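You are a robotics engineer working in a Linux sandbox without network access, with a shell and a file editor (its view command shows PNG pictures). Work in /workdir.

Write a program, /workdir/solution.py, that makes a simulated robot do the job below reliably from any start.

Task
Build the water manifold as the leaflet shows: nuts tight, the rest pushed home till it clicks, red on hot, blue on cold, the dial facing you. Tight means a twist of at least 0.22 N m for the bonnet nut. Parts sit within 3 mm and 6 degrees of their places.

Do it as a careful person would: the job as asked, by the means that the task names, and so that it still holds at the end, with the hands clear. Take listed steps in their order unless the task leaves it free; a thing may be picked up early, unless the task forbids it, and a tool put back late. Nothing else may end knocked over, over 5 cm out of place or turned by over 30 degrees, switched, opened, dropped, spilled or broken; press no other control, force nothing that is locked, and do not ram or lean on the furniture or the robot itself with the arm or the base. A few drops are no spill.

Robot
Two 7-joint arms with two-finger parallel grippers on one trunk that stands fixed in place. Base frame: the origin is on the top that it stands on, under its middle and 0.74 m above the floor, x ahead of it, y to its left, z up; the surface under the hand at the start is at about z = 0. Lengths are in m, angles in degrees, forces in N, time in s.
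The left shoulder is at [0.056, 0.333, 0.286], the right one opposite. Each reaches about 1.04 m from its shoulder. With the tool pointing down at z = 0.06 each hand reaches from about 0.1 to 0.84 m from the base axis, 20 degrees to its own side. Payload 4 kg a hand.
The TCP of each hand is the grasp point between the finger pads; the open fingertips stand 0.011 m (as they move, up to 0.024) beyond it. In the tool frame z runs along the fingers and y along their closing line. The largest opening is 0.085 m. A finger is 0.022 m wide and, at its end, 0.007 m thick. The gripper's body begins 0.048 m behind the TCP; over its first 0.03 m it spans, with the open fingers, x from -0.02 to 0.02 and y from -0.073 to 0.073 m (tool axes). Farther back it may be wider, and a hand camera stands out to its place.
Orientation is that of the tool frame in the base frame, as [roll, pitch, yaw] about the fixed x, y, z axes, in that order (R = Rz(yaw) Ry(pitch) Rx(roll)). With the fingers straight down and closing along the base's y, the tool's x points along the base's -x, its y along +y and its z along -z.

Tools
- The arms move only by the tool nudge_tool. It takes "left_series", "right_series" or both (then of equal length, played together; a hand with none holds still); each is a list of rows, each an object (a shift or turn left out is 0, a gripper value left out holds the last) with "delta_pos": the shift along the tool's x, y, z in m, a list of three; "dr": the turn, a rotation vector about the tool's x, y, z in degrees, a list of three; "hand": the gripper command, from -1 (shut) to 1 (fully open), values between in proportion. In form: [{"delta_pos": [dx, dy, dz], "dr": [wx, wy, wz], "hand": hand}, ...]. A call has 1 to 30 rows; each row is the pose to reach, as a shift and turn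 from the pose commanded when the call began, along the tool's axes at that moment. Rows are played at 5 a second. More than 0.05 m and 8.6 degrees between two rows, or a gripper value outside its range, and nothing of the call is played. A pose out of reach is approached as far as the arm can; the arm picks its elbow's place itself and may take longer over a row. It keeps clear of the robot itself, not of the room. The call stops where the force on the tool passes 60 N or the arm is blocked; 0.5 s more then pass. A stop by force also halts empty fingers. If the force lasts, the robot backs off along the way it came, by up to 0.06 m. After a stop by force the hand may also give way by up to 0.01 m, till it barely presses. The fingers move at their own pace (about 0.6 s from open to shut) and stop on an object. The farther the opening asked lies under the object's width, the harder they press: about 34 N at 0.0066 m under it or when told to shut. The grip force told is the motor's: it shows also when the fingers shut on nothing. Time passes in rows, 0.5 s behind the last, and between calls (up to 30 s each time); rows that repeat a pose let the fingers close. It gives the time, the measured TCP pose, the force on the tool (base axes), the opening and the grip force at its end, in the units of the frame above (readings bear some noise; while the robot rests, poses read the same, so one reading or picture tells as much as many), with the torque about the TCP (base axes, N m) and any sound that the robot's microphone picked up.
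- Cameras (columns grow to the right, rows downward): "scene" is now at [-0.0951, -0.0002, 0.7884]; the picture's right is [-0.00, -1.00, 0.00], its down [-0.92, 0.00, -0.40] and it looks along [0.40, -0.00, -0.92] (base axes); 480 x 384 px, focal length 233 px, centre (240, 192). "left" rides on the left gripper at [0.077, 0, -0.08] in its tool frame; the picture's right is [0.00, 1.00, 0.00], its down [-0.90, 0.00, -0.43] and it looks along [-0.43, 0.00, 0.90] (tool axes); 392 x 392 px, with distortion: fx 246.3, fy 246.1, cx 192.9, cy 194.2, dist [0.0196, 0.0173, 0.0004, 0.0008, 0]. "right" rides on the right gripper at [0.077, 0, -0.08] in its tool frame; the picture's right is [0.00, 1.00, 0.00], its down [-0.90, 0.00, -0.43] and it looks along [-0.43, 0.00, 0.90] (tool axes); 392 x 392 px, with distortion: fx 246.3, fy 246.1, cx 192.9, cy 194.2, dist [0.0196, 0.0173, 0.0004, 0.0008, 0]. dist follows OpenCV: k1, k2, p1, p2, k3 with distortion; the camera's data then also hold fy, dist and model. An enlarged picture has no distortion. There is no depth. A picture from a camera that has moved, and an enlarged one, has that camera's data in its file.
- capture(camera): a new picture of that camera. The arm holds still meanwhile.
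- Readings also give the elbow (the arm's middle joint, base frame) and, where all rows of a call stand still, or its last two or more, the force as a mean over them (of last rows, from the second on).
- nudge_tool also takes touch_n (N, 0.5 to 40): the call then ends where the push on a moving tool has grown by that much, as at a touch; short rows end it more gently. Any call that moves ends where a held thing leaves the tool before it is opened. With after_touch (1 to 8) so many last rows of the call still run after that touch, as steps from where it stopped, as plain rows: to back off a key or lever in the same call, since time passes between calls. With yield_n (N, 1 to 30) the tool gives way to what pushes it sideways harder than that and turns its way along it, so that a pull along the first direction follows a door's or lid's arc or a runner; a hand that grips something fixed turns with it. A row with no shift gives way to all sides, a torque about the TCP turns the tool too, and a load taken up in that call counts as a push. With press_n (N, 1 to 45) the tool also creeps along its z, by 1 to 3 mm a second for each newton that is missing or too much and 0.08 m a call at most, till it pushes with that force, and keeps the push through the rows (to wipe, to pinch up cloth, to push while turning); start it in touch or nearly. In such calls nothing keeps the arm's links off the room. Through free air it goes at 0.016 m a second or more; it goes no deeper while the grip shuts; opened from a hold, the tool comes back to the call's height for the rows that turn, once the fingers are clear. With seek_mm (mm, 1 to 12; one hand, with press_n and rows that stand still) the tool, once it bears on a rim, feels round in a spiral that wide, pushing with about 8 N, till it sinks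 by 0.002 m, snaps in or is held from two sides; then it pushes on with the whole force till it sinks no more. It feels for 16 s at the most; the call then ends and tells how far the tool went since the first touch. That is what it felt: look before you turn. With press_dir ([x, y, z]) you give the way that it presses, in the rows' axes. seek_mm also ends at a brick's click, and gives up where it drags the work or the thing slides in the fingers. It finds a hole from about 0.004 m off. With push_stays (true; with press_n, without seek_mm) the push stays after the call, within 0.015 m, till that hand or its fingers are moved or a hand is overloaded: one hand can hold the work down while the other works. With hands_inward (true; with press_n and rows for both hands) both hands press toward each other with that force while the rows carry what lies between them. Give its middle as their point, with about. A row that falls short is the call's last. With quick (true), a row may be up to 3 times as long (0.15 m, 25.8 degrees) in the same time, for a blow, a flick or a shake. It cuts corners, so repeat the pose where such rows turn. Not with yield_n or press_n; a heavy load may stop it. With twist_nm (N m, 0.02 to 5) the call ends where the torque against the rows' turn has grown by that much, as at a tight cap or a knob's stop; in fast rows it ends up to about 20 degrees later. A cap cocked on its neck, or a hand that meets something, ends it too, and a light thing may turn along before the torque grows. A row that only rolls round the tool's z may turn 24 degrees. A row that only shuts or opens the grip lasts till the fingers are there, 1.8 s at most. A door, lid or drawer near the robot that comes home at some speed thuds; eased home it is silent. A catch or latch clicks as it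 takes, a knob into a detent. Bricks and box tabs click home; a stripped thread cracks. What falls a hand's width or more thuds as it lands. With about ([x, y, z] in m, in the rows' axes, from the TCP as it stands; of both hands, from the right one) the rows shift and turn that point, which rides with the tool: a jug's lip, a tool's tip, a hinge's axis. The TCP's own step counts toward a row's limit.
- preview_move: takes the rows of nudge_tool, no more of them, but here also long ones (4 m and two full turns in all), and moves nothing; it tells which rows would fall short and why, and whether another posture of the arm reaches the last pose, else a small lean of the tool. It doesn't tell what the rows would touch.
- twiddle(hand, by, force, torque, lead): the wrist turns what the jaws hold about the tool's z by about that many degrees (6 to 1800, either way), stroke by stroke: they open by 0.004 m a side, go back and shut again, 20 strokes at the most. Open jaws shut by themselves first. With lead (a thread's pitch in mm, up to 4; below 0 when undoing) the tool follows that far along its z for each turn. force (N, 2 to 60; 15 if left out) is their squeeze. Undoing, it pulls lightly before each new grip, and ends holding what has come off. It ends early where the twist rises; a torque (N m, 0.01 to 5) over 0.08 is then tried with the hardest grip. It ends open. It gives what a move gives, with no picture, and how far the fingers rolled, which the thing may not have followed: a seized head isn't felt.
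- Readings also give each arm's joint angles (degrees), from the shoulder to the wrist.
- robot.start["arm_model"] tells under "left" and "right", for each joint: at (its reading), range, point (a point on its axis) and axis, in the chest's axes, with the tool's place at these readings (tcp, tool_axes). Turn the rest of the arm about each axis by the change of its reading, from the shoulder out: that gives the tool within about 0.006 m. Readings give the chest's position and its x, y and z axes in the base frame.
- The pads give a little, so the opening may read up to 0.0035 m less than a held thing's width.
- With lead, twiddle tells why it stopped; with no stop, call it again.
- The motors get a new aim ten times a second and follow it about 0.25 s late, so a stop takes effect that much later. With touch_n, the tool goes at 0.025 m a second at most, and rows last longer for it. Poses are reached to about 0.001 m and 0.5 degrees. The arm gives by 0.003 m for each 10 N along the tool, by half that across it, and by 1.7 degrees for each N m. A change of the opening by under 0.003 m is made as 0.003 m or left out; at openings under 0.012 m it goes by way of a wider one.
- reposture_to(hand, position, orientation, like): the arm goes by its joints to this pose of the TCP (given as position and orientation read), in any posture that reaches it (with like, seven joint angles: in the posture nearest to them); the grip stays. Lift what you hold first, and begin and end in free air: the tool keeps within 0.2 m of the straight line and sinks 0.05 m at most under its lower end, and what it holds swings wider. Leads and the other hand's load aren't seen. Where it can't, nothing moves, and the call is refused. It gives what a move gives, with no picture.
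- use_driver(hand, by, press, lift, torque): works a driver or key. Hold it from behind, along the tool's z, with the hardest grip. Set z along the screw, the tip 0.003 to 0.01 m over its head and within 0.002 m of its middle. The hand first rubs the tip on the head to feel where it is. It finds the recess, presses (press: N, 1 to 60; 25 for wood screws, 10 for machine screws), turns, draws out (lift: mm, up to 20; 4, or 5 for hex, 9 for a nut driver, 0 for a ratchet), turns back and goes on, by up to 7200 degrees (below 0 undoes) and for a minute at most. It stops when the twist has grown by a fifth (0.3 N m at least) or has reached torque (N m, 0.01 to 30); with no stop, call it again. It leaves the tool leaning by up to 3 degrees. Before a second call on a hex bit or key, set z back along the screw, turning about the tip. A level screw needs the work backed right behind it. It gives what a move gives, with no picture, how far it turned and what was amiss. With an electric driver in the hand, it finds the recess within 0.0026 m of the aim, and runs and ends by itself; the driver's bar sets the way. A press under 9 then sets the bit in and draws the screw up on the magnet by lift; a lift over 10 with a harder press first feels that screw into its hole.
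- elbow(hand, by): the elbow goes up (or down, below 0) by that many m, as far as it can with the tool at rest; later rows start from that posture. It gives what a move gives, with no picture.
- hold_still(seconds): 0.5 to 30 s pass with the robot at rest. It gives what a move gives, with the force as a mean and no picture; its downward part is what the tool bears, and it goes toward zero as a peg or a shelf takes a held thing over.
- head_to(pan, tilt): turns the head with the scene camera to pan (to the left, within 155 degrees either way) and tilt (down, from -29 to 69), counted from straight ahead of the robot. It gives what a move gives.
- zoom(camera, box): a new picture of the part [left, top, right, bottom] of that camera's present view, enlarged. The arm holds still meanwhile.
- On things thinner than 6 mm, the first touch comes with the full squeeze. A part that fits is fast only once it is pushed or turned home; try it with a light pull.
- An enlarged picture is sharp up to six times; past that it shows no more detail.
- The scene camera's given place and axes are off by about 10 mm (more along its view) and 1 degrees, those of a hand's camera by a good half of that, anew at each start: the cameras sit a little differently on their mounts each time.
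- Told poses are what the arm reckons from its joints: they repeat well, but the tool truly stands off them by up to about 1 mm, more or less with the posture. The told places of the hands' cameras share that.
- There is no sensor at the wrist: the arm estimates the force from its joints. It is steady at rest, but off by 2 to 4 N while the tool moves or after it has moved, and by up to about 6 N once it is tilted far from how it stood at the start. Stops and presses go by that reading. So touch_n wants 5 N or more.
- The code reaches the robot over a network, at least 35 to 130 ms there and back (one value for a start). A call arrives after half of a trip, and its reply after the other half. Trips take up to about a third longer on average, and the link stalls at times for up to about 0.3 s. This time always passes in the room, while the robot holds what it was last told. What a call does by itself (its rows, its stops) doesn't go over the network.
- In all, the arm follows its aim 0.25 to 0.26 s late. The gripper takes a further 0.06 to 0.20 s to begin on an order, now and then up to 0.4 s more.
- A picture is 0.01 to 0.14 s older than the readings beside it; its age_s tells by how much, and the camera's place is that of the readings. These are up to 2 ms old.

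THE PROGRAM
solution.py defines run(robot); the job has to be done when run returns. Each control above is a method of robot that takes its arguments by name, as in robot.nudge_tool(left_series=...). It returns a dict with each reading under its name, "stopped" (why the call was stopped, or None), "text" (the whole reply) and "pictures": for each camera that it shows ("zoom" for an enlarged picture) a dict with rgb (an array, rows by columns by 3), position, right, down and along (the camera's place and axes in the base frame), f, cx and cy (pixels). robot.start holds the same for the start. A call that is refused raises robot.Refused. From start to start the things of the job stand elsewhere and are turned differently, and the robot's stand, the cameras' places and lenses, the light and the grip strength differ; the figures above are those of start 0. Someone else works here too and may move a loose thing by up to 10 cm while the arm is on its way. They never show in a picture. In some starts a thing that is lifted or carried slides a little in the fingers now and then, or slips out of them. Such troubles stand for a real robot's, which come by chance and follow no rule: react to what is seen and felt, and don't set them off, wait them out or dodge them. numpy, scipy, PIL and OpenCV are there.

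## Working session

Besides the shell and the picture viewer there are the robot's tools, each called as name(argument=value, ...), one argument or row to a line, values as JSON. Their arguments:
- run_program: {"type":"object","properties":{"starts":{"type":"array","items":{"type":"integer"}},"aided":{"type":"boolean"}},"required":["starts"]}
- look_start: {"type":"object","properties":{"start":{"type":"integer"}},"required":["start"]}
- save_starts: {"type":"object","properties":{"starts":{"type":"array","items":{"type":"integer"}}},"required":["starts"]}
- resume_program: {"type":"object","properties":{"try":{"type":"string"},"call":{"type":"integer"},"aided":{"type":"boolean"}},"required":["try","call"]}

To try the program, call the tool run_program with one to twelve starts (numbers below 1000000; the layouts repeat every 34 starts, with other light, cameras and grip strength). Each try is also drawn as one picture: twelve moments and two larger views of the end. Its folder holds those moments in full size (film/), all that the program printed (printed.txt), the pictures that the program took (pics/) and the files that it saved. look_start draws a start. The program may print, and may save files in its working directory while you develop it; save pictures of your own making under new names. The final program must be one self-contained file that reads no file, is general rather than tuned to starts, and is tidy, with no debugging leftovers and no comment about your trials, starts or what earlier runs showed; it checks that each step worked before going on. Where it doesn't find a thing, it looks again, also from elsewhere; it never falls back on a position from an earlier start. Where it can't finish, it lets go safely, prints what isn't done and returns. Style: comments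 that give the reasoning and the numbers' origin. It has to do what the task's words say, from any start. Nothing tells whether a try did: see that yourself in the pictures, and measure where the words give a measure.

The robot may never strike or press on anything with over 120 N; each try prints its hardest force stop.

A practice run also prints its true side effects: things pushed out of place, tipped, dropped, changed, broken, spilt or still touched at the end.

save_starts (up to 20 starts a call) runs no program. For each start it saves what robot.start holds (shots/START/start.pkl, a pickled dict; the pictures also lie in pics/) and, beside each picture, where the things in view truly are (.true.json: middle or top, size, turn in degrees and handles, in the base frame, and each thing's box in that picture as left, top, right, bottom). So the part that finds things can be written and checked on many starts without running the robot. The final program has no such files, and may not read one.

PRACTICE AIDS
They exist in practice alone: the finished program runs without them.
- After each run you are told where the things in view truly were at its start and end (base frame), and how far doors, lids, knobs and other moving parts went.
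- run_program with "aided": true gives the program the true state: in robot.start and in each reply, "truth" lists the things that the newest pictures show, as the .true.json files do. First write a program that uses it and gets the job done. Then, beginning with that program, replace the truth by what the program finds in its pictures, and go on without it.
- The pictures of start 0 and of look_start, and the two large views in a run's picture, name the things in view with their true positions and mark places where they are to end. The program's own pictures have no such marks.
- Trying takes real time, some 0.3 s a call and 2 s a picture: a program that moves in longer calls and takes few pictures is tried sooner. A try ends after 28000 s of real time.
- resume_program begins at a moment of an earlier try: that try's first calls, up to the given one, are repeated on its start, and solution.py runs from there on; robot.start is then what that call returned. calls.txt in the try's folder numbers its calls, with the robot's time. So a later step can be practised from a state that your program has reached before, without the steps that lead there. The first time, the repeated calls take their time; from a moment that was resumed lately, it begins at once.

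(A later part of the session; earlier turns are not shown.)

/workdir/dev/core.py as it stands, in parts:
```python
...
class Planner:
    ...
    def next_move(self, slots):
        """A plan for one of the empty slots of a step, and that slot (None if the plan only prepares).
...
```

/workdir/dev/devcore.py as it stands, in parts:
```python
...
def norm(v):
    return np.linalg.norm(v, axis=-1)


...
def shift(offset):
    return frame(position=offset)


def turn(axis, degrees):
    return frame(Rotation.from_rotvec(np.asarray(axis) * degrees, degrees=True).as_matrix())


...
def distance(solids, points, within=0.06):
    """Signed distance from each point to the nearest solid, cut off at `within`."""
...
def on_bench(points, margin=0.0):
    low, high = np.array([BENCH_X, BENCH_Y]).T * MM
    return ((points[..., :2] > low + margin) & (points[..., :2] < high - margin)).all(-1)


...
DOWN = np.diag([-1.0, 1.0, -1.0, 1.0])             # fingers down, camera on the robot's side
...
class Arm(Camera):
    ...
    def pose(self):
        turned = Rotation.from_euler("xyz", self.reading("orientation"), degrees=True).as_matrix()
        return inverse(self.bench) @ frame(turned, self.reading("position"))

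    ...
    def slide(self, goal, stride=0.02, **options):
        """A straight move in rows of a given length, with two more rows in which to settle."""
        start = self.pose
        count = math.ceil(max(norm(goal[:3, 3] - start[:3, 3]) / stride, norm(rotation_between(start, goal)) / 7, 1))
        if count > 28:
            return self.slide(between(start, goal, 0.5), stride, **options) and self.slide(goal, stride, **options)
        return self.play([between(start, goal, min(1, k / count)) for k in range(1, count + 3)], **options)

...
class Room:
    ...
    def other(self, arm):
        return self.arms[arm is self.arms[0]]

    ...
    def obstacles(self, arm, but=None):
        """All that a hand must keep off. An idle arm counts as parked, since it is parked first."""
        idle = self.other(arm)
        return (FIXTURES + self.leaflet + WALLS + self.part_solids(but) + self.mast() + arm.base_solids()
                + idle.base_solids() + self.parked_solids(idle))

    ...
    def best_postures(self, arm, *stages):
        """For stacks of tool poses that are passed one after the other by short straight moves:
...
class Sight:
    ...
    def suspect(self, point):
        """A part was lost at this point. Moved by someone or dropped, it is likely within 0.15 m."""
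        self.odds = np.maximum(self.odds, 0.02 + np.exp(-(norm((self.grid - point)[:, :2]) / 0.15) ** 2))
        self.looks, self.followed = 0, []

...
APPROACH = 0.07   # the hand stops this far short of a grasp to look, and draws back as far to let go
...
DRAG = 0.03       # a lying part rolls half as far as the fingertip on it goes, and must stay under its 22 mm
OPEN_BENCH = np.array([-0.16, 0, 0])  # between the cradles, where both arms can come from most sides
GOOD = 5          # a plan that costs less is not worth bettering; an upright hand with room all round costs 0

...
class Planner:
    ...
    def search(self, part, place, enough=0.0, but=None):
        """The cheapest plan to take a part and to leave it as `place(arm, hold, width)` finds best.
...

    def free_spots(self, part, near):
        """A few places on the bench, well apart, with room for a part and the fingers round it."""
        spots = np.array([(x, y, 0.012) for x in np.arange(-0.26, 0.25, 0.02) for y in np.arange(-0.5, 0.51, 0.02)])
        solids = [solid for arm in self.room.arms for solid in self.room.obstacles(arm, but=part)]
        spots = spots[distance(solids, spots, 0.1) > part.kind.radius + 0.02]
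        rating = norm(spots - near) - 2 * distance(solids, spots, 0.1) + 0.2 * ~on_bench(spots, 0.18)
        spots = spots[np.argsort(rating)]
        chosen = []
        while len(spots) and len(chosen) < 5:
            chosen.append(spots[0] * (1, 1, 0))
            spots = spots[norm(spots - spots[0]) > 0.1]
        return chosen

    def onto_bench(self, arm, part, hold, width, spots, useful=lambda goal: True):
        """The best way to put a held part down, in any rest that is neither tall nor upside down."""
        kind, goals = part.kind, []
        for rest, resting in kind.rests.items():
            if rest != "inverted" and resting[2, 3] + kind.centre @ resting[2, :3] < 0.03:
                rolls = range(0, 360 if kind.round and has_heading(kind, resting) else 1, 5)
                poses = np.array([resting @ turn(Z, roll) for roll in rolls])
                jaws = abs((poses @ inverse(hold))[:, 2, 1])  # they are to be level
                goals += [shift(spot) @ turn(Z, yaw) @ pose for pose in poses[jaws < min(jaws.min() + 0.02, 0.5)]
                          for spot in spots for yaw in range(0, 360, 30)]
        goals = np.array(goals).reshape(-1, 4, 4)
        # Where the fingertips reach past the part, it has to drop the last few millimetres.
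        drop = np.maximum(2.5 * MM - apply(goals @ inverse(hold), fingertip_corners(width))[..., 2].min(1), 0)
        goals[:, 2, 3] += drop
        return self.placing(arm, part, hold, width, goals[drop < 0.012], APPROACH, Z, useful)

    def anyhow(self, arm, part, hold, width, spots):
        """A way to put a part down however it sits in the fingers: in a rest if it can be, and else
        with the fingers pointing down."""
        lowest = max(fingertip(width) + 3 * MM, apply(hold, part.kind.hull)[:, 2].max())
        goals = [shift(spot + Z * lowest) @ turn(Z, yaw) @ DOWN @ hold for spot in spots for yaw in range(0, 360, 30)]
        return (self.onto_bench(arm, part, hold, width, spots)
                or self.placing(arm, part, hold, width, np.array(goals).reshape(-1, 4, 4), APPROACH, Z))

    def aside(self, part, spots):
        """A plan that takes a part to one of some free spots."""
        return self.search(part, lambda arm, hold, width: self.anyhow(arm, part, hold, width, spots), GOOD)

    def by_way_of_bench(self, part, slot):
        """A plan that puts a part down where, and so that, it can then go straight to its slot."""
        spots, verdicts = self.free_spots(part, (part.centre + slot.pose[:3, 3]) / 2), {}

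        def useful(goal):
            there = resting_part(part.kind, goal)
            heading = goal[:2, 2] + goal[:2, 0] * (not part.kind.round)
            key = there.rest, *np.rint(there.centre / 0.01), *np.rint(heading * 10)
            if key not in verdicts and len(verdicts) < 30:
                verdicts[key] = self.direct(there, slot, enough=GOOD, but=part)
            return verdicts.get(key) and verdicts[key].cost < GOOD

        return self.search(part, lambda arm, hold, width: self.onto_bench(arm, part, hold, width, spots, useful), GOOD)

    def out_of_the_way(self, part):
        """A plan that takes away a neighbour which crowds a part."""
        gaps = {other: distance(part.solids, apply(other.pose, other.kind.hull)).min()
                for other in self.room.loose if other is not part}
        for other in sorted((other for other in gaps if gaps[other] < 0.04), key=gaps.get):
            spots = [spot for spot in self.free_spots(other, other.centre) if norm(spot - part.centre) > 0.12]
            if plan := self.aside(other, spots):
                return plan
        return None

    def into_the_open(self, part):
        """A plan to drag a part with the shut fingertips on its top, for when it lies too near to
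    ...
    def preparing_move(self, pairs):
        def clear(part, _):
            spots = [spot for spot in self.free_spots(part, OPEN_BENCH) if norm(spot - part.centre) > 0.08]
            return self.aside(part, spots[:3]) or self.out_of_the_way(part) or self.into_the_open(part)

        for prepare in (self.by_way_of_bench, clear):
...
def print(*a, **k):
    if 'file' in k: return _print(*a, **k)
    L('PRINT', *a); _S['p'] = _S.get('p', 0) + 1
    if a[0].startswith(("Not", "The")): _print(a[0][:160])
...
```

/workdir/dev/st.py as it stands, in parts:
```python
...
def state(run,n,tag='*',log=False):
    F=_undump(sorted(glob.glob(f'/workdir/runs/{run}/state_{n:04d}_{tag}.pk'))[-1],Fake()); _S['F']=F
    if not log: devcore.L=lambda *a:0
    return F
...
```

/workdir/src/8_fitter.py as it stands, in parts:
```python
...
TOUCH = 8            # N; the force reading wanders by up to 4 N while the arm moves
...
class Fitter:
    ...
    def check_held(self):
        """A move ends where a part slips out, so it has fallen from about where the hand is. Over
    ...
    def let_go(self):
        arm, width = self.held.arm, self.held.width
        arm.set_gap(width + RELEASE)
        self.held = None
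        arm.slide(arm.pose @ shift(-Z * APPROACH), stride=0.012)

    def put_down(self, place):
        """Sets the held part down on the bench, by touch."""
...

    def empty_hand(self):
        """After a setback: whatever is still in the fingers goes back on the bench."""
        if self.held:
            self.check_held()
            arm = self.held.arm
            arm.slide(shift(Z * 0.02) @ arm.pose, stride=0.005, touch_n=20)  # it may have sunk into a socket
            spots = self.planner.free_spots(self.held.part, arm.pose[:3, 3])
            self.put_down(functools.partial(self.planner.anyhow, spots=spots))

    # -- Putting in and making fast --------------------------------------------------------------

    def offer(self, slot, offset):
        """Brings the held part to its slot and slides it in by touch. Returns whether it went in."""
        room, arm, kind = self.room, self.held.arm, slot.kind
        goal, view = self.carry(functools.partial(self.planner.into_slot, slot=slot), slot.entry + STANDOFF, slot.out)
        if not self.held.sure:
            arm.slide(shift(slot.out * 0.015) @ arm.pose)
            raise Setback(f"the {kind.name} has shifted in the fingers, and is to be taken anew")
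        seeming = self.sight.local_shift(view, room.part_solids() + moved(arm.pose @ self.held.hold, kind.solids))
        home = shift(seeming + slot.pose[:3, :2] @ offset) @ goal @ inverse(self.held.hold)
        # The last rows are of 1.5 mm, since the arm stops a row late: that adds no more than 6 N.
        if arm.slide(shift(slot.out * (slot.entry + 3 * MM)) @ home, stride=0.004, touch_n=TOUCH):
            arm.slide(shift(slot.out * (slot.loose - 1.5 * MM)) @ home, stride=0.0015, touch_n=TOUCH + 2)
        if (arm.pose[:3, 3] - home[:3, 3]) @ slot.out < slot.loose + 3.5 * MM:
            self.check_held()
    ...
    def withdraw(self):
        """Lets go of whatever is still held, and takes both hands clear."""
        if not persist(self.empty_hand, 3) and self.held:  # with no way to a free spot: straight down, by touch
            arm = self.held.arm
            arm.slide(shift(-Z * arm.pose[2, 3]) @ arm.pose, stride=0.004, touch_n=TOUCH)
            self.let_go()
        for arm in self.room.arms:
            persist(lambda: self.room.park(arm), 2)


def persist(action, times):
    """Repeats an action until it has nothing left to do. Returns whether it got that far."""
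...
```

```bash
cd /workdir && cp dev/devcore.py /tmp/devcore_033.py && python - <<'E'
import sys; sys.path.insert(0,'dev'); from ed import *
F='7_planner.py'
cut(F,'''    def free_spots(self, part, near):''','''    def onto_bench(''','''    def free_spots(self, arm, part, near):
        """Places on the bench with room for a part and the fingers round it, over which an arm can
        hold its hand upright in several headings. They lie well apart, and the best come first."""
        spots = np.array([(x, y, 0.012) for x in np.arange(-0.26, 0.25, 0.02) for y in np.arange(-0.5, 0.51, 0.02)])
        solids = [solid for either in self.room.arms for solid in self.room.obstacles(either, but=part)]
        spots = spots[distance(solids, spots, 0.1) > part.kind.radius + 0.02]
        rating = norm(spots - near) - 2 * distance(solids, spots, 0.1) + 0.2 * ~on_bench(spots, 0.18)
        spots, chosen = spots[np.argsort(rating)], []
        while len(spots):
            tools = np.array([shift(spots[0] + Z * 0.015) @ turn(Z, yaw) @ DOWN for yaw in range(0, 360, 60)])
            reached = np.isfinite(self.room.best_postures(arm, shift(Z * APPROACH) @ tools, tools)[1]).sum() > 2
            chosen += [spots[0] * (1, 1, 0)] * bool(reached)
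            spots = spots[norm(spots - spots[0]) > (0.1 if reached else 0.05)]
        return chosen

''')
cut(F,'''    def aside(self, part, spots):''','''    def by_way_of_bench(''','''    def aside(self, part, near, shunned):
        """A plan that takes a part to a free spot near one point, and a hand's width from another."""
        spots = {arm: [spot for spot in self.free_spots(arm, part, near) if norm(spot - shunned) > 0.11][:4]
                 for arm in self.room.arms}
        return self.search(part, lambda arm, hold, width: self.anyhow(arm, part, hold, width, spots[arm]), GOOD)

''')
sub(F,'''        spots, verdicts = self.free_spots(part, (part.centre + slot.pose[:3, 3]) / 2), {}
''','''        halfway, verdicts = (part.centre + slot.pose[:3, 3]) / 2, {}
        spots = {arm: self.free_spots(arm, part, halfway)[:5] for arm in self.room.arms}
''')
sub(F,'''        return self.search(part, lambda arm, hold, width: self.onto_bench(arm, part, hold, width, spots, useful), GOOD)
''','''        return self.search(part, lambda arm, hold, width: self.onto_bench(arm, part, hold, width, spots[arm], useful),
                           GOOD)
''')
sub(F,'''            spots = [spot for spot in self.free_spots(other, other.centre) if norm(spot - part.centre) > 0.12]
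            if plan := self.aside(other, spots):
''','''            if plan := self.aside(other, other.centre, part.centre):
''')
sub(F,'''            spots = [spot for spot in self.free_spots(part, OPEN_BENCH) if norm(spot - part.centre) > 0.08]
            return self.aside(part, spots[:3]) or self.out_of_the_way(part) or self.into_the_open(part)
''','''            return self.aside(part, OPEN_BENCH, part.centre) or self.out_of_the_way(part) or self.into_the_open(part)
''')
sub(F,'''OPEN_BENCH = np.array([-0.16, 0, 0])  # between the cradles, where both arms can come from most sides
''','''OPEN_BENCH = np.array([-0.16, 0, 0])  # between the cradles, where a hand can come from most sides
''')
F='8_fitter.py'
cut(F,'''    def empty_hand(self):''','''    # -- Putting in and''','''    def empty_hand(self):
        """After a setback: whatever is still in the fingers goes back on the bench, at the nearest
        free spot to which there is a way."""
        if not self.held:
            return
        self.check_held()
        arm, part, *_ = self.held
        arm.slide(shift(Z * 0.02) @ arm.pose, stride=0.005, touch_n=20)  # it may have sunk into a socket
        spots = self.planner.free_spots(arm, part, arm.pose[:3, 3])
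        for first in range(0, len(spots), 4):
            try:
                self.put_down(functools.partial(self.planner.anyhow, spots=spots[first:first + 4]))
                return
            except Setback as setback:
                if not self.held:
                    raise
                self.check_held()
                print(f"Spots on the bench are passed over: {setback}.")
        # With no way to any of them, it is lowered by touch where it is, and then looked for.
        arm.slide(shift(-Z * arm.pose[2, 3]) @ arm.pose, stride=0.004, touch_n=TOUCH)
        self.sight.suspect(arm.pose[:3, 3])
        self.let_go()

''')
cut(F,'''        if not persist(self.empty_hand, 3) and self.held''','''        for arm in self.room.arms:
            persist(''','''        persist(self.empty_hand, 2)
''')
E
dev/build.sh dev/log.py; awk 'length > 120 {print FILENAME":"FNR": "length}' src/*.py; dev/py <<'E'
import glob,time,re
F=state('033_start363',369)
arm,part,hold,width,*_=F.held
P=F.planner; R=F.room
t=time.time(); spots=P.free_spots(arm,part, arm.pose[:3,3]); print(len(spots),(np.array(spots)[:8,:2]*1000).round().tolist(), time.time()-t)
for k in range(0,len(spots),4):
    p=P.anyhow(arm,part,hold,width,spots[k:k+4]); print(k, p and (round(p.cost,2),(p.goal[:3,3]*1000).round()))
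E
grep -h "=next_move" runs/03[23]_start3*/log.txt | grep "None" | sed 's/.*=next_move (//' | cut -c1-60 | awk '{print $1,$3,$4,$5}' | sed 's/Plan(//' | sort -k2 | awk '{printf "%s %s%s; ",$1,$3,$4}'
```

```text
11 [[-260.0, -180.0], [160.0, 260.0], [-260.0, -320.0], [160.0, 360.0], [-200.0, -420.0], [160.0, -320.0], [-120.0, 500.0], [-260.0, 480.0]] 0.10933327674865723
0 (np.float64(0.0), array([118., 235.,  24.]))
4 (np.float64(0.0), array([-242., -445.,   24.]))
8 (np.float64(0.0), array([-182., -525.,   24.]))
0.0 arresterlying; 3.8 arresterlying; 4.3 arresterlying; 0.0 gaugeface; 0.0 gaugeface; 0.0 gaugeface; 0.0 gaugeface; 0.0 gaugeface; 0.0 gaugeface; 0.0 gaugeface; 0.0 gaugeface; 0.0 gaugeface; 0.0 gaugeface; 0.0 gaugeface; 0.0 gaugeface; 0.1 gaugeface; 0.2 gaugeface; 0.2 gaugeface; 0.2 gaugeface; 0.4 gaugeface; 0.6 gaugeface; 0.9 gaugeface; 1.0 gaugeface; 1.1 gaugeface; 1.2 gaugeface; 10.5 gaugeface; 2.2 gaugeface; 0.1 cartridgelying; 0.3 cartridgelying; Drag(right faceup; 
```

```bash
cd /workdir && cat > /tmp/cmp.py <<'E'
import sys; sys.path.insert(0,'/workdir/dev'); from st import *
import glob,time,re,os,io,contextlib
from multiprocessing import Pool
def one(a):
    r,n,old=a
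    F=state(os.path.basename(r),n); F.room.turn_head=lambda *a:None
    slots=next([s for s in ss if not s.part] for ss in F.steps if any(not s.part for s in ss))
    t=time.time()
    with contextlib.redirect_stdout(io.StringIO()): m=F.planner.next_move(slots)
    return f"{r[-3:]} {old} -> {m and (type(m[0]).__name__, round(float(m[0].cost),1), m[0].arm.name, m[0].part.kind.family, m[1] is not None)} {time.time()-t:.0f}s"
jobs=[]
for r in sorted(glob.glob('/workdir/runs/03[23]_start3*')):
    for l in open(r+'/log.txt'):
        if '=next_move' in l and l.rstrip().endswith('None)'):
            n=int(l.split()[0]); S=sorted(int(f.split('state_')[1][:4]) for f in glob.glob(r+'/state_*adv.pk'))
            n=max(s for s in S if s<=n); jobs.append((r,n,' '.join(l.split('=next_move (')[1].split()[:2])))
with Pool(2) as P:
    for x in P.imap(one,jobs): print(x)
E
timeout 560 python /tmp/cmp.py 2>&1 | grep -e "->" -e Error | cut -c1-120
```

```text
340 Plan(0.0 right -> ('Plan', 0.0, 'right', 'gauge', False) 2s
```

```bash
cd /workdir && grep -h "=next_move" runs/032_start341/log.txt | tail -3 | cut -c1-200; grep -h "=next_move" runs/03[23]_start3*/log.txt | grep -c "None"; nproc; timeout 100 python /tmp/cmp.py 2>&1 | tail -8 | cut -c1-200
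```

```text
 400   1328  1001  =next_move (Plan(2.2 right <pressure gauge face down [ -48.8 -467.1   11. ] s0.66> w50 tilt 15/15), None) 
 415   1360  1019  =next_move (Plan(4.5 right <pressure gauge face down [ 160.6 -401.6   11. ] s0.76> w50 tilt 45/47), <gauge@-3>) 
 428   1386  1034  =next_move (Plan(4.4 right <pressure gauge face down [ 155.1 -402.8   11. ] s0.81> w50 tilt 45/46), <gauge@-3>) 
30
2

Traceback (most recent call last):
  File "/tmp/cmp.py", line 18, in <module>
    for x in P.imap(one,jobs): print(x)
             ~~~~~~^^^^^^^^^^
devcore.Setback: no pressure gauge is to be found
```

```bash
cd /workdir && python - <<'E'
s=open('/tmp/cmp.py').read()
s=s.replace("    with contextlib.redirect_stdout(io.StringIO()): m=F.planner.next_move(slots)","    try:\n        with contextlib.redirect_stdout(io.StringIO()): m=F.planner.next_move(slots)\n    except Setback: return r[-3:]+' skipped'")
open('/tmp/cmp.py','w').write(s)
E
timeout 570 python /tmp/cmp.py 2>&1 | grep -e "->" -e Error -e skipped | cut -c1-120
```

```text
340 Plan(0.0 right -> ('Plan', 0.0, 'right', 'gauge', False) 2s
340 skipped
341 Plan(2.2 right -> ('Plan', 2.2, 'right', 'gauge', False) 1s
342 Plan(0.0 right -> ('Plan', 0.0, 'right', 'gauge', False) 2s
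343 Plan(0.6 left -> ('Plan', 0.3, 'left', 'gauge', False) 10s
344 Plan(0.2 right -> ('Plan', 0.2, 'right', 'gauge', False) 1s
344 skipped
345 Plan(0.4 left -> ('Plan', 0.3, 'left', 'gauge', False) 8s
346 Plan(10.5 right -> ('Plan', 2.5, 'right', 'gauge', False) 18s
347 Plan(3.8 left -> ('Plan', 3.8, 'left', 'arrester', False) 6s
347 Plan(0.0 right -> ('Plan', 0.0, 'right', 'gauge', False) 1s
348 Plan(0.2 right -> ('Plan', 0.2, 'right', 'gauge', False) 7s
349 Plan(1.2 right -> ('Plan', 1.2, 'right', 'gauge', False) 7s
350 Plan(0.0 left -> ('Plan', 0.0, 'left', 'gauge', False) 5s
351 Plan(0.0 right -> ('Plan', 0.0, 'right', 'arrester', False) 2s
351 Plan(0.1 right -> ('Plan', 0.1, 'right', 'gauge', False) 4s
352 Plan(0.0 left -> ('Plan', 0.0, 'left', 'gauge', False) 3s
353 Plan(0.9 right -> ('Plan', 0.9, 'right', 'gauge', False) 1s
353 skipped
353 skipped
353 Plan(0.0 right -> ('Plan', 0.0, 'right', 'gauge', False) 7s
354 Plan(0.0 right -> ('Plan', 0.0, 'right', 'gauge', False) 3s
356 Plan(0.3 left -> ('Plan', 0.3, 'left', 'cartridge', False) 1s
358 Plan(0.0 right -> ('Plan', 0.0, 'right', 'gauge', False) 4s
359 Plan(1.1 right -> ('Plan', 1.1, 'right', 'gauge', False) 4s
360 Plan(0.1 left -> ('Plan', 0.1, 'left', 'cartridge', False) 1s
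361 Plan(4.3 left -> ('Plan', 4.3, 'left', 'arrester', False) 3s
361 Plan(0.0 right -> ('Plan', 0.0, 'right', 'gauge', False) 7s
361 skipped
362 Plan(1.0 right -> ('Plan', 1.0, 'right', 'gauge', False) 8s
```

```bash
cd /workdir && for s in 352 354 357 360; do echo "== $s"; grep -n -E " offer <" runs/033_start$s/log.txt | grep -v "(0, 0)" | awk '{printf "%s%s ", $1, $(NF-2)}'; echo; done; n=$(grep -n -E " offer <" runs/033_start360/log.txt | grep -v "(0, 0)" | head -1 | cut -d: -f1);  sed -n "$((n-28)),$((n+150))p" runs/033_start360/log.txt | grep -E "offer <|=local|touch_n': 10|hold_at_rest|judge" | cut -c18-170 | head -40
dev/py <<'E'
import glob,os
for r in sorted(glob.glob('/workdir/runs/03[23]_start3*')):
    n=min(int(f.split('state_')[1][:4]) for f in glob.glob(r+'/state_*adv.pk')); F=state(os.path.basename(r),n)
    p=next(q for q in F.room.loose if q.kind.family=='stub')
    print(r[-3:],[len(F.planner.free_spots(a,p,np.zeros(3))) for a in F.room.arms],end='; ')
E
```

```text
== 352
234:<cartridge@-135> 250:<cartridge@-135> 473:<nut@-135> 722:<stub@135> 
== 354
537:<wheel@68> 553:<wheel@68> 788:<stub@-68> 
== 357

== 360
391:<nut@68> 407:<nut@68> 682:<wheel@-68> 698:<wheel@-68> 852:<stub@68> 948:<stub@-135> 1047:<arrester@-200> 1063:<arrester@-200> 
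    hold_at_rest Plan(0.3 right <bonnet nut upright [-229.5  260.7    7.5] s0.89> w38 tilt 0/0)
      . view right hold_at_rest
      judge settle bonnet nut moved [-0.1  0.1  0. ] turned [0. 0. 0.] score 0.88 seen 0.96
    =hold_at_rest Held([[-0.2 -0.5 25.6] z[0.0, -0.0, -1.0]] n59 True) 
    offer <nut@68> (0, 0)
      =local_shift [0.1 0.9 0.1] 
      . nudge r n28 {'touch_n': 10} p[  0.4  68.3 108.9] gap 36.7 f[-0.7  0.1  0.9] stopped in row 26 (right hand)
    offer <nut@68> (0.002, 0)
      =local_shift [0.1 0.9 0.1] 
      . nudge r n29 {'touch_n': 10} p[  3.   69.4 115.4] gap 36.7 f[-0.1  0.7  0.3] stopped in row 23 (right hand)
    offer <nut@68> (-0.002, 2.449e-19)
      =local_shift [0.2 0.8 0. ] 
      . nudge r n29 {'touch_n': 10} p[ -1.4  68.4 103.9] gap 36.7 f[0.2 1.6 0.8]
      judge seen_in bonnet nut moved [-0.   0.8 -0.1] turned [0. 0. 0.] score 0.80 seen 0.93
    hold_at_rest Plan(1.1 right <bonnet nut upright [-148.2 -316.3    7.5] s0.84> w38 tilt 15/15)
      . view right hold_at_rest
      judge settle bonnet nut moved [0.5 0.2 0. ] turned [0. 0. 0.] score 0.82 seen 1.00
    =hold_at_rest Held([[ 3.4 -0.2 27.1] z[-0.25, -0.0, -0.97]] n63 True) 
    offer <nut@-68> (0, 0)
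      =local_shift [-0.1  0.  -0.2] 
      . nudge r n29 {'touch_n': 10} p[  2.3 -70.6 106.3] gap 38.1 f[-0.4 -2.2  2.1]
      judge seen_in bonnet nut moved [ 0.2 -0.2 -0.2] turned [0. 0. 0.] score 0.90 seen 0.90
    hold_at_rest Plan(0.7 right <bonnet nut upright [-154.1 -381.8    7.5] s0.82> w38 tilt 15/15)
      . view right hold_at_rest
      judge settle bonnet nut moved [ 0.1 -0.   0. ] turned [0. 0. 0.] score 0.85 seen 1.00
    =hold_at_rest Held([[ 3.1 -0.4 27.3] z[-0.26, 0.01, -0.97]] n61 True) 
    offer <nut@-135> (0, 0)
      =local_shift [-0.4 -0.3 -0.2] 
      . nudge r n29 {'touch_n': 10} p[   3.  -137.5  106.5] gap 37.7 f[-0.2  0.9  2.9]
      judge seen_in bonnet nut moved [-0.1 -0.4 -0.2] turned [0. 0. 0.] score 0.89 seen 0.89
340 [7, 5]; 341 [4, 6]; 342 [4, 5]; 343 [4, 6]; 344 [3, 4]; 345 [4, 6]; 346 [7, 4]; 347 [6, 5]; 348 [5, 6]; 349 [4, 5]; 350 [5, 7]; 351 [5, 7]; 352 [9, 3]; 353 [4, 4]; 354 [7, 5]; 355 [5, 10]; 356 [7, 5]; 357 [6, 6]; 358 [4, 8]; 359 [7, 9]; 360 [7, 7]; 361 [8, 7]; 362 [9, 5]; 363 [4, 6]; 
```

run_program(
  starts=[363,397,378,412,431,380,387,394],
)

```text
start 363: the program ran to its end; ended at 1735 s after 516 calls; force stops 0; side effects: none; picture: runs/034_start363/film.png
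truly, at the start (base frame, m): valve cartridge middle [0.137, -0.232, 0.026], turned -166.0 degrees; valve cartridge middle [0.324, 0.073, 0.026], turned -41.0 degrees; valve cartridge middle [0.552, -0.164, 0.026], turned 168.0 degrees; valve cartridge middle [0.813, -0.415, 0.026], turned -97.0 degrees; bonnet nut middle [0.004, -0.142, 0.008], turned -103.0 degrees; red valve wheel middle [0.218, 0.093, 0.01], turned 7.0 degrees; red pipe stub middle [0.421, -0.367, 0.016], turned -45.0 degrees; bonnet nut middle [0.223, 0.247, 0.008], turned 30.0 degrees; red valve wheel middle [0.39, -0.516, 0.01], turned -169.0 degrees; red pipe stub middle [0.134, -0.08, 0.016], turned -45.0 degrees; bonnet nut middle [0.507, -0.496, 0.008], turned -163.0 degrees; blue valve wheel middle [0.269, -0.245, 0.01], turned -22.0 degrees; blue pipe stub middle [0.452, -0.398, 0.016], turned -45.0 degrees; bonnet nut middle [0.489, -0.601, 0.008], turned 135.0 degrees; blue pipe stub middle [0.103, -0.049, 0.016], turned -45.0 degrees; hammer arrester middle [0.075, 0.203, 0.013], turned -64.0 degrees
truly, at the end (base frame, m): valve cartridge middle [0.279, -0.032, 0.088], turned -65.0 degrees; valve cartridge middle [0.423, -0.175, 0.088], turned -98.0 degrees; valve cartridge middle [0.471, -0.222, 0.088], turned 47.0 degrees; bonnet nut middle [0.327, -0.079, 0.082], turned 89.0 degrees; red valve wheel middle [0.279, -0.032, 0.112], turned 87.0 degrees; red pipe stub middle [0.273, -0.133, 0.046], turned -45.0 degrees; bonnet nut middle [0.279, -0.032, 0.082], turned -138.0 degrees; red valve wheel middle [0.327, -0.08, 0.112], turned 0.0 degrees; red pipe stub middle [0.226, -0.086, 0.046], turned 135.0 degrees; bonnet nut middle [0.423, -0.175, 0.082], turned 26.0 degrees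; blue valve wheel middle [0.423, -0.175, 0.112], turned 168.0 degrees; blue pipe stub middle [0.416, -0.276, 0.046], turned 135.0 degrees; blue pipe stub middle [0.369, -0.229, 0.046], turned 135.0 degrees; hammer arrester middle [0.233, 0.014, 0.111], turned -22.0 degrees; hammer arrester middle [0.516, -0.269, 0.111], turned 174.0 degrees; pressure gauge middle [0.377, -0.129, 0.107], turned -45.0 degrees
The dial is 0.7 degrees from facing the front.
The manifold is built.
calls 516 clock 1735 real 1148

start 397: the program ran to its end; ended at 1832 s after 621 calls; force stops 0; side effects: none; picture: runs/034_start397/film.png
truly, at the start (base frame, m): valve cartridge middle [0.324, 0.073, 0.026], turned -41.0 degrees; valve cartridge middle [0.552, -0.164, 0.026], turned 168.0 degrees; valve cartridge middle [0.813, -0.415, 0.026], turned -97.0 degrees; bonnet nut middle [0.004, -0.142, 0.008], turned -103.0 degrees; red valve wheel middle [0.218, 0.093, 0.01], turned 7.0 degrees; red pipe stub middle [0.421, -0.367, 0.016], turned -45.0 degrees; bonnet nut middle [0.223, 0.247, 0.008], turned 30.0 degrees; red valve wheel middle [0.39, -0.516, 0.01], turned -169.0 degrees; red pipe stub middle [0.134, -0.08, 0.016], turned -45.0 degrees; bonnet nut middle [0.507, -0.496, 0.008], turned -163.0 degrees; blue valve wheel middle [0.269, -0.245, 0.01], turned -22.0 degrees; blue pipe stub middle [0.452, -0.398, 0.016], turned -45.0 degrees; bonnet nut middle [0.489, -0.601, 0.008], turned 135.0 degrees; blue valve wheel middle [0.778, -0.168, 0.01], turned -103.0 degrees; blue pipe stub middle [0.103, -0.049, 0.016], turned -45.0 degrees; hammer arrester middle [0.075, 0.203, 0.013], turned -64.0 degrees
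truly, at the end (base frame, m): valve cartridge middle [0.423, -0.175, 0.088], turned -103.0 degrees; valve cartridge middle [0.47, -0.222, 0.088], turned 141.0 degrees; bonnet nut middle [0.327, -0.079, 0.082], turned 95.0 degrees; red valve wheel middle [0.279, -0.032, 0.112], turned -142.0 degrees; red pipe stub middle [0.273, -0.133, 0.046], turned -45.0 degrees; bonnet nut middle [0.279, -0.032, 0.082], turned -138.0 degrees; red valve wheel middle [0.327, -0.08, 0.112], turned 32.0 degrees; red pipe stub middle [0.226, -0.086, 0.046], turned 135.0 degrees; blue valve wheel middle [0.423, -0.175, 0.112], turned 44.0 degrees; blue pipe stub middle [0.416, -0.276, 0.046], turned 135.0 degrees; blue valve wheel middle [0.47, -0.222, 0.112], turned 103.0 degrees; blue pipe stub middle [0.369, -0.229, 0.046], turned 135.0 degrees; hammer arrester middle [0.233, 0.014, 0.111], turned -143.0 degrees; hammer arrester middle [0.516, -0.269, 0.111], turned -177.0 degrees; pressure gauge middle [0.377, -0.129, 0.107], turned -45.0 degrees
The dial is 0.3 degrees from facing the front.
The manifold is built.
calls 621 clock 1832 real 1170

start 378: the program ran to its end; ended at 1562 s after 497 calls; force stops 0; side effects: none; picture: runs/034_start378/film.png
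truly, at the start (base frame, m): valve cartridge middle [0.114, 0.231, 0.026], turned 179.0 degrees; valve cartridge middle [0.204, 0.063, 0.026], turned 148.0 degrees; valve cartridge middle [0.699, -0.19, 0.026], turned -153.0 degrees; valve cartridge middle [0.577, -0.299, 0.026], turned -18.0 degrees; bonnet nut middle [0.158, -0.129, 0.008], turned -45.0 degrees; red valve wheel middle [-0.042, 0.105, 0.01], turned -32.0 degrees; red pipe stub middle [0.421, -0.367, 0.016], turned -45.0 degrees; bonnet nut middle [0.27, 0.21, 0.008], turned -150.0 degrees; red valve wheel middle [0.453, -0.542, 0.01], turned 100.0 degrees; red pipe stub middle [0.134, -0.08, 0.016], turned -45.0 degrees; bonnet nut middle [0.568, -0.21, 0.008], turned 19.0 degrees; blue valve wheel middle [0.071, 0.075, 0.01], turned -45.0 degrees; blue pipe stub middle [0.452, -0.398, 0.016], turned -45.0 degrees; bonnet nut middle [0.214, -0.302, 0.008], turned -122.0 degrees; blue valve wheel middle [0.708, -0.29, 0.01], turned 128.0 degrees; blue pipe stub middle [0.103, -0.049, 0.016], turned -45.0 degrees
truly, at the end (base frame, m): valve cartridge middle [0.47, -0.223, 0.088], turned -26.0 degrees; valve cartridge middle [0.423, -0.175, 0.088], turned 90.0 degrees; bonnet nut middle [0.327, -0.079, 0.082], turned 144.0 degrees; red valve wheel middle [0.28, -0.032, 0.112], turned 47.0 degrees; red pipe stub middle [0.273, -0.133, 0.046], turned 135.0 degrees; bonnet nut middle [0.279, -0.032, 0.082], turned 42.0 degrees; red valve wheel middle [0.327, -0.079, 0.112], turned -47.0 degrees; red pipe stub middle [0.226, -0.086, 0.046], turned 135.0 degrees; bonnet nut middle [0.47, -0.223, 0.082], turned -147.0 degrees; blue valve wheel middle [0.423, -0.175, 0.112], turned 55.0 degrees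; blue pipe stub middle [0.416, -0.276, 0.046], turned 135.0 degrees; bonnet nut middle [0.423, -0.175, 0.082], turned -120.0 degrees; blue valve wheel middle [0.47, -0.223, 0.112], turned -64.0 degrees; blue pipe stub middle [0.369, -0.229, 0.046], turned 135.0 degrees; hammer arrester middle [0.233, 0.014, 0.111], turned 37.0 degrees; hammer arrester middle [0.516, -0.269, 0.111], turned -78.0 degrees
The dial is 0.1 degrees from facing the front.
The manifold is built.
calls 497 clock 1561 real 942

start 412: the program ran to its end; ended at 1559 s after 478 calls; force stops 0; side effects: none; picture: runs/034_start412/film.png
truly, at the start (base frame, m): valve cartridge middle [0.114, 0.231, 0.026], turned 179.0 degrees; valve cartridge middle [0.204, 0.063, 0.026], turned 148.0 degrees; valve cartridge middle [0.699, -0.19, 0.026], turned -153.0 degrees; valve cartridge middle [0.577, -0.299, 0.026], turned -18.0 degrees; bonnet nut middle [0.158, -0.129, 0.008], turned -45.0 degrees; red valve wheel middle [-0.042, 0.105, 0.01], turned -32.0 degrees; red pipe stub middle [0.421, -0.367, 0.016], turned -45.0 degrees; bonnet nut middle [0.27, 0.21, 0.008], turned -150.0 degrees; red valve wheel middle [0.453, -0.542, 0.01], turned 100.0 degrees; red pipe stub middle [0.134, -0.08, 0.016], turned -45.0 degrees; bonnet nut middle [0.568, -0.21, 0.008], turned 19.0 degrees; blue valve wheel middle [0.071, 0.075, 0.01], turned -45.0 degrees; blue pipe stub middle [0.452, -0.398, 0.016], turned -45.0 degrees; bonnet nut middle [0.214, -0.302, 0.008], turned -122.0 degrees; blue valve wheel middle [0.708, -0.29, 0.01], turned 128.0 degrees; blue pipe stub middle [0.103, -0.049, 0.016], turned -45.0 degrees
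truly, at the end (base frame, m): valve cartridge middle [0.471, -0.222, 0.088], turned -55.0 degrees; valve cartridge middle [0.423, -0.175, 0.088], turned 167.0 degrees; bonnet nut middle [0.327, -0.079, 0.082], turned -65.0 degrees; red valve wheel middle [0.28, -0.031, 0.112], turned 151.0 degrees; red pipe stub middle [0.273, -0.133, 0.046], turned -45.0 degrees; bonnet nut middle [0.279, -0.032, 0.082], turned 39.0 degrees; red valve wheel middle [0.327, -0.079, 0.112], turned -73.0 degrees; red pipe stub middle [0.226, -0.086, 0.046], turned 135.0 degrees; bonnet nut middle [0.47, -0.223, 0.082], turned -146.0 degrees; blue valve wheel middle [0.423, -0.175, 0.112], turned 65.0 degrees; blue pipe stub middle [0.416, -0.276, 0.046], turned -45.0 degrees; bonnet nut middle [0.423, -0.175, 0.082], turned -119.0 degrees; blue valve wheel middle [0.471, -0.222, 0.112], turned -63.0 degrees; blue pipe stub middle [0.369, -0.229, 0.046], turned 135.0 degrees; hammer arrester middle [0.233, 0.014, 0.111], turned 37.0 degrees; hammer arrester middle [0.516, -0.269, 0.111], turned -77.0 degrees
The dial is 0.7 degrees from facing the front.
The manifold is built.
calls 478 clock 1559 real 910

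start 431: the program ran to its end; ended at 1688 s after 517 calls; force stops 0; side effects: none; picture: runs/034_start431/film.png
truly, at the start (base frame, m): valve cartridge middle [0.324, 0.073, 0.026], turned -41.0 degrees; valve cartridge middle [0.552, -0.164, 0.026], turned 168.0 degrees; valve cartridge middle [0.813, -0.415, 0.026], turned -97.0 degrees; bonnet nut middle [0.004, -0.142, 0.008], turned -103.0 degrees; red valve wheel middle [0.218, 0.093, 0.01], turned 7.0 degrees; red pipe stub middle [0.421, -0.367, 0.016], turned -45.0 degrees; bonnet nut middle [0.223, 0.247, 0.008], turned 30.0 degrees; red valve wheel middle [0.39, -0.516, 0.01], turned -169.0 degrees; red pipe stub middle [0.134, -0.08, 0.016], turned -45.0 degrees; bonnet nut middle [0.507, -0.496, 0.008], turned -163.0 degrees; blue valve wheel middle [0.269, -0.245, 0.01], turned -22.0 degrees; blue pipe stub middle [0.452, -0.398, 0.016], turned -45.0 degrees; bonnet nut middle [0.489, -0.601, 0.008], turned 135.0 degrees; blue pipe stub middle [0.103, -0.049, 0.016], turned -45.0 degrees; hammer arrester middle [0.075, 0.203, 0.013], turned -64.0 degrees; hammer arrester middle [0.685, -0.431, 0.013], turned 142.0 degrees
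truly, at the end (base frame, m): valve cartridge middle [0.279, -0.031, 0.088], turned 28.0 degrees; valve cartridge middle [0.423, -0.175, 0.088], turned -106.0 degrees; valve cartridge middle [0.47, -0.223, 0.088], turned 55.0 degrees; bonnet nut middle [0.327, -0.079, 0.082], turned 164.0 degrees; red valve wheel middle [0.279, -0.031, 0.112], turned 63.0 degrees; red pipe stub middle [0.273, -0.133, 0.046], turned -45.0 degrees; bonnet nut middle [0.279, -0.032, 0.082], turned -139.0 degrees; red valve wheel middle [0.326, -0.08, 0.112], turned -44.0 degrees; red pipe stub middle [0.226, -0.086, 0.046], turned 135.0 degrees; bonnet nut middle [0.423, -0.175, 0.082], turned 27.0 degrees; blue valve wheel middle [0.423, -0.175, 0.112], turned -152.0 degrees; blue pipe stub middle [0.416, -0.276, 0.046], turned 135.0 degrees; bonnet nut middle [0.47, -0.223, 0.082], turned -32.0 degrees; blue valve wheel middle [0.47, -0.223, 0.112], turned 108.0 degrees; blue pipe stub middle [0.369, -0.229, 0.046], turned 135.0 degrees; hammer arrester middle [0.233, 0.014, 0.111], turned 24.0 degrees
The dial is 1.1 degrees from facing the front.
The manifold is built.
calls 517 clock 1688 real 1067

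start 380: the program ran to its end; ended at 1537 s after 470 calls; force stops 0; side effects: none; picture: runs/034_start380/film.png
truly, at the start (base frame, m): valve cartridge middle [0.221, 0.202, 0.026], turned -138.0 degrees; valve cartridge middle [0.515, 0.262, 0.026], turned -83.0 degrees; valve cartridge middle [0.511, -0.312, 0.026], turned -129.0 degrees; valve cartridge middle [0.108, -0.236, 0.026], turned 80.0 degrees; bonnet nut middle [0.049, 0.189, 0.008], turned -139.0 degrees; red pipe stub middle [0.238, -0.157, 0.016], turned -90.0 degrees; bonnet nut middle [0.398, 0.535, 0.008], turned 128.0 degrees; red valve wheel middle [0.355, -0.424, 0.01], turned -47.0 degrees; red pipe stub middle [0.238, 0.249, 0.016], turned -90.0 degrees; bonnet nut middle [0.268, 0.036, 0.008], turned -24.0 degrees; blue valve wheel middle [0.179, 0.428, 0.01], turned 134.0 degrees; blue pipe stub middle [0.238, -0.201, 0.016], turned -90.0 degrees; bonnet nut middle [0.18, -0.274, 0.008], turned 176.0 degrees; blue valve wheel middle [0.349, -0.221, 0.01], turned -104.0 degrees; blue pipe stub middle [0.238, 0.293, 0.016], turned -90.0 degrees; hammer arrester middle [0.508, 0.342, 0.013], turned 45.0 degrees
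truly, at the end (base frame, m): valve cartridge middle [0.375, 0.18, 0.088], turned 88.0 degrees; bonnet nut middle [0.375, 0.113, 0.082], turned -150.0 degrees; red valve wheel middle [0.375, 0.18, 0.112], turned -115.0 degrees; red pipe stub middle [0.299, 0.113, 0.046], turned -90.0 degrees; bonnet nut middle [0.375, 0.18, 0.082], turned -39.0 degrees; red valve wheel middle [0.375, 0.113, 0.112], turned 124.0 degrees; red pipe stub middle [0.299, 0.18, 0.046], turned 90.0 degrees; bonnet nut middle [0.375, -0.023, 0.082], turned 167.0 degrees; blue valve wheel middle [0.375, -0.024, 0.112], turned -171.0 degrees; blue pipe stub middle [0.299, -0.09, 0.046], turned 90.0 degrees; bonnet nut middle [0.375, -0.09, 0.082], turned 7.0 degrees; blue valve wheel middle [0.375, -0.089, 0.112], turned -3.0 degrees; blue pipe stub middle [0.299, -0.023, 0.046], turned 90.0 degrees; hammer arrester middle [0.375, 0.245, 0.111], turned 99.0 degrees; hammer arrester middle [0.375, -0.155, 0.111], turned 157.0 degrees; pressure gauge middle [0.375, 0.042, 0.107], turned -90.0 degrees
The dial is 0.1 degrees from facing the front.
The manifold is built.
calls 470 clock 1536 real 786

start 387: the program ran to its end; ended at 1468 s after 464 calls; force stops 0; side effects: none; picture: runs/034_start387/film.png
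truly, at the start (base frame, m): valve cartridge middle [0.508, 0.368, 0.026], turned -35.0 degrees; valve cartridge middle [0.204, 0.149, 0.026], turned 160.0 degrees; valve cartridge middle [0.199, -0.049, 0.026], turned 118.0 degrees; valve cartridge middle [0.385, -0.276, 0.026], turned -42.0 degrees; bonnet nut middle [0.107, 0.123, 0.008], turned 113.0 degrees; red valve wheel middle [0.022, 0.438, 0.01], turned -76.0 degrees; red pipe stub middle [0.188, -0.207, 0.016], turned -90.0 degrees; bonnet nut middle [0.183, 0.08, 0.008], turned -150.0 degrees; red valve wheel middle [0.412, -0.159, 0.01], turned -143.0 degrees; red pipe stub middle [0.188, 0.199, 0.016], turned -90.0 degrees; blue valve wheel middle [0.398, 0.438, 0.01], turned 162.0 degrees; blue pipe stub middle [0.188, -0.251, 0.016], turned -90.0 degrees; bonnet nut middle [0.279, -0.456, 0.008], turned 3.0 degrees; blue valve wheel middle [0.242, -0.296, 0.01], turned -92.0 degrees; blue pipe stub middle [0.188, 0.243, 0.016], turned -90.0 degrees; hammer arrester middle [0.429, 0.052, 0.013], turned 98.0 degrees
truly, at the end (base frame, m): valve cartridge middle [0.326, 0.13, 0.088], turned 132.0 degrees; bonnet nut middle [0.325, 0.13, 0.082], turned -56.0 degrees; red valve wheel middle [0.326, 0.13, 0.112], turned -108.0 degrees; red pipe stub middle [0.249, 0.063, 0.046], turned 90.0 degrees; bonnet nut middle [0.325, 0.063, 0.082], turned 43.0 degrees; red valve wheel middle [0.326, 0.063, 0.112], turned -56.0 degrees; red pipe stub middle [0.249, 0.13, 0.046], turned 90.0 degrees; bonnet nut middle [0.325, -0.073, 0.082], turned -113.0 degrees; blue valve wheel middle [0.326, -0.073, 0.112], turned -50.0 degrees; blue pipe stub middle [0.249, -0.14, 0.046], turned 90.0 degrees; bonnet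 nut middle [0.325, -0.14, 0.082], turned -90.0 degrees; blue valve wheel middle [0.326, -0.14, 0.112], turned 24.0 degrees; blue pipe stub middle [0.249, -0.073, 0.046], turned 90.0 degrees; hammer arrester middle [0.325, 0.195, 0.111], turned 97.0 degrees; hammer arrester middle [0.325, -0.205, 0.111], turned -49.0 degrees; pressure gauge middle [0.325, -0.008, 0.107], turned -90.0 degrees
The dial is 0.1 degrees from facing the front.
The manifold is built.
calls 464 clock 1468 real 797

start 394: the program ran to its end; ended at 1621 s after 543 calls; force stops 0; side effects: none; picture: runs/034_start394/film.png
truly, at the start (base frame, m): valve cartridge middle [0.166, 0.235, 0.026], turned -41.0 degrees; valve cartridge middle [0.473, 0.205, 0.026], turned 53.0 degrees; valve cartridge middle [0.32, -0.523, 0.026], turned 9.0 degrees; valve cartridge middle [0.467, -0.181, 0.026], turned -114.0 degrees; bonnet nut middle [0.224, 0.298, 0.008], turned -120.0 degrees; red valve wheel middle [0.211, -0.14, 0.01], turned 159.0 degrees; red pipe stub middle [0.238, -0.357, 0.016], turned -90.0 degrees; bonnet nut middle [0.145, 0.104, 0.008], turned -136.0 degrees; red valve wheel middle [0.0, -0.433, 0.01], turned 60.0 degrees; red pipe stub middle [0.238, 0.049, 0.016], turned -90.0 degrees; bonnet nut middle [0.229, -0.47, 0.008], turned 107.0 degrees; blue valve wheel middle [0.251, -0.026, 0.01], turned -168.0 degrees; blue pipe stub middle [0.238, -0.401, 0.016], turned -90.0 degrees; blue valve wheel middle [0.399, -0.667, 0.01], turned 150.0 degrees; blue pipe stub middle [0.238, 0.093, 0.016], turned -90.0 degrees; hammer arrester middle [0.476, 0.009, 0.013], turned 94.0 degrees
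truly, at the end (base frame, m): valve cartridge middle [0.374, -0.087, 0.088], turned -116.0 degrees; valve cartridge middle [0.375, -0.223, 0.088], turned -67.0 degrees; bonnet nut middle [0.375, -0.02, 0.082], turned 71.0 degrees; red valve wheel middle [0.375, -0.02, 0.112], turned 19.0 degrees; red pipe stub middle [0.299, -0.087, 0.046], turned -90.0 degrees; bonnet nut middle [0.375, -0.087, 0.082], turned 57.0 degrees; red valve wheel middle [0.374, -0.087, 0.112], turned -108.0 degrees; red pipe stub middle [0.299, -0.02, 0.046], turned 90.0 degrees; bonnet nut middle [0.375, -0.223, 0.082], turned 86.0 degrees; blue valve wheel middle [0.375, -0.223, 0.112], turned -54.0 degrees; blue pipe stub middle [0.299, -0.29, 0.046], turned 90.0 degrees; bonnet nut middle [0.375, -0.29, 0.082], turned 101.0 degrees; blue valve wheel middle [0.375, -0.291, 0.112], turned -66.0 degrees; blue pipe stub middle [0.299, -0.223, 0.046], turned 90.0 degrees; hammer arrester middle [0.375, 0.045, 0.111], turned 68.0 degrees; hammer arrester middle [0.375, -0.355, 0.111], turned -22.0 degrees
The dial is 1.5 degrees from facing the front.
The manifold is built.
calls 543 clock 1621 real 975
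```

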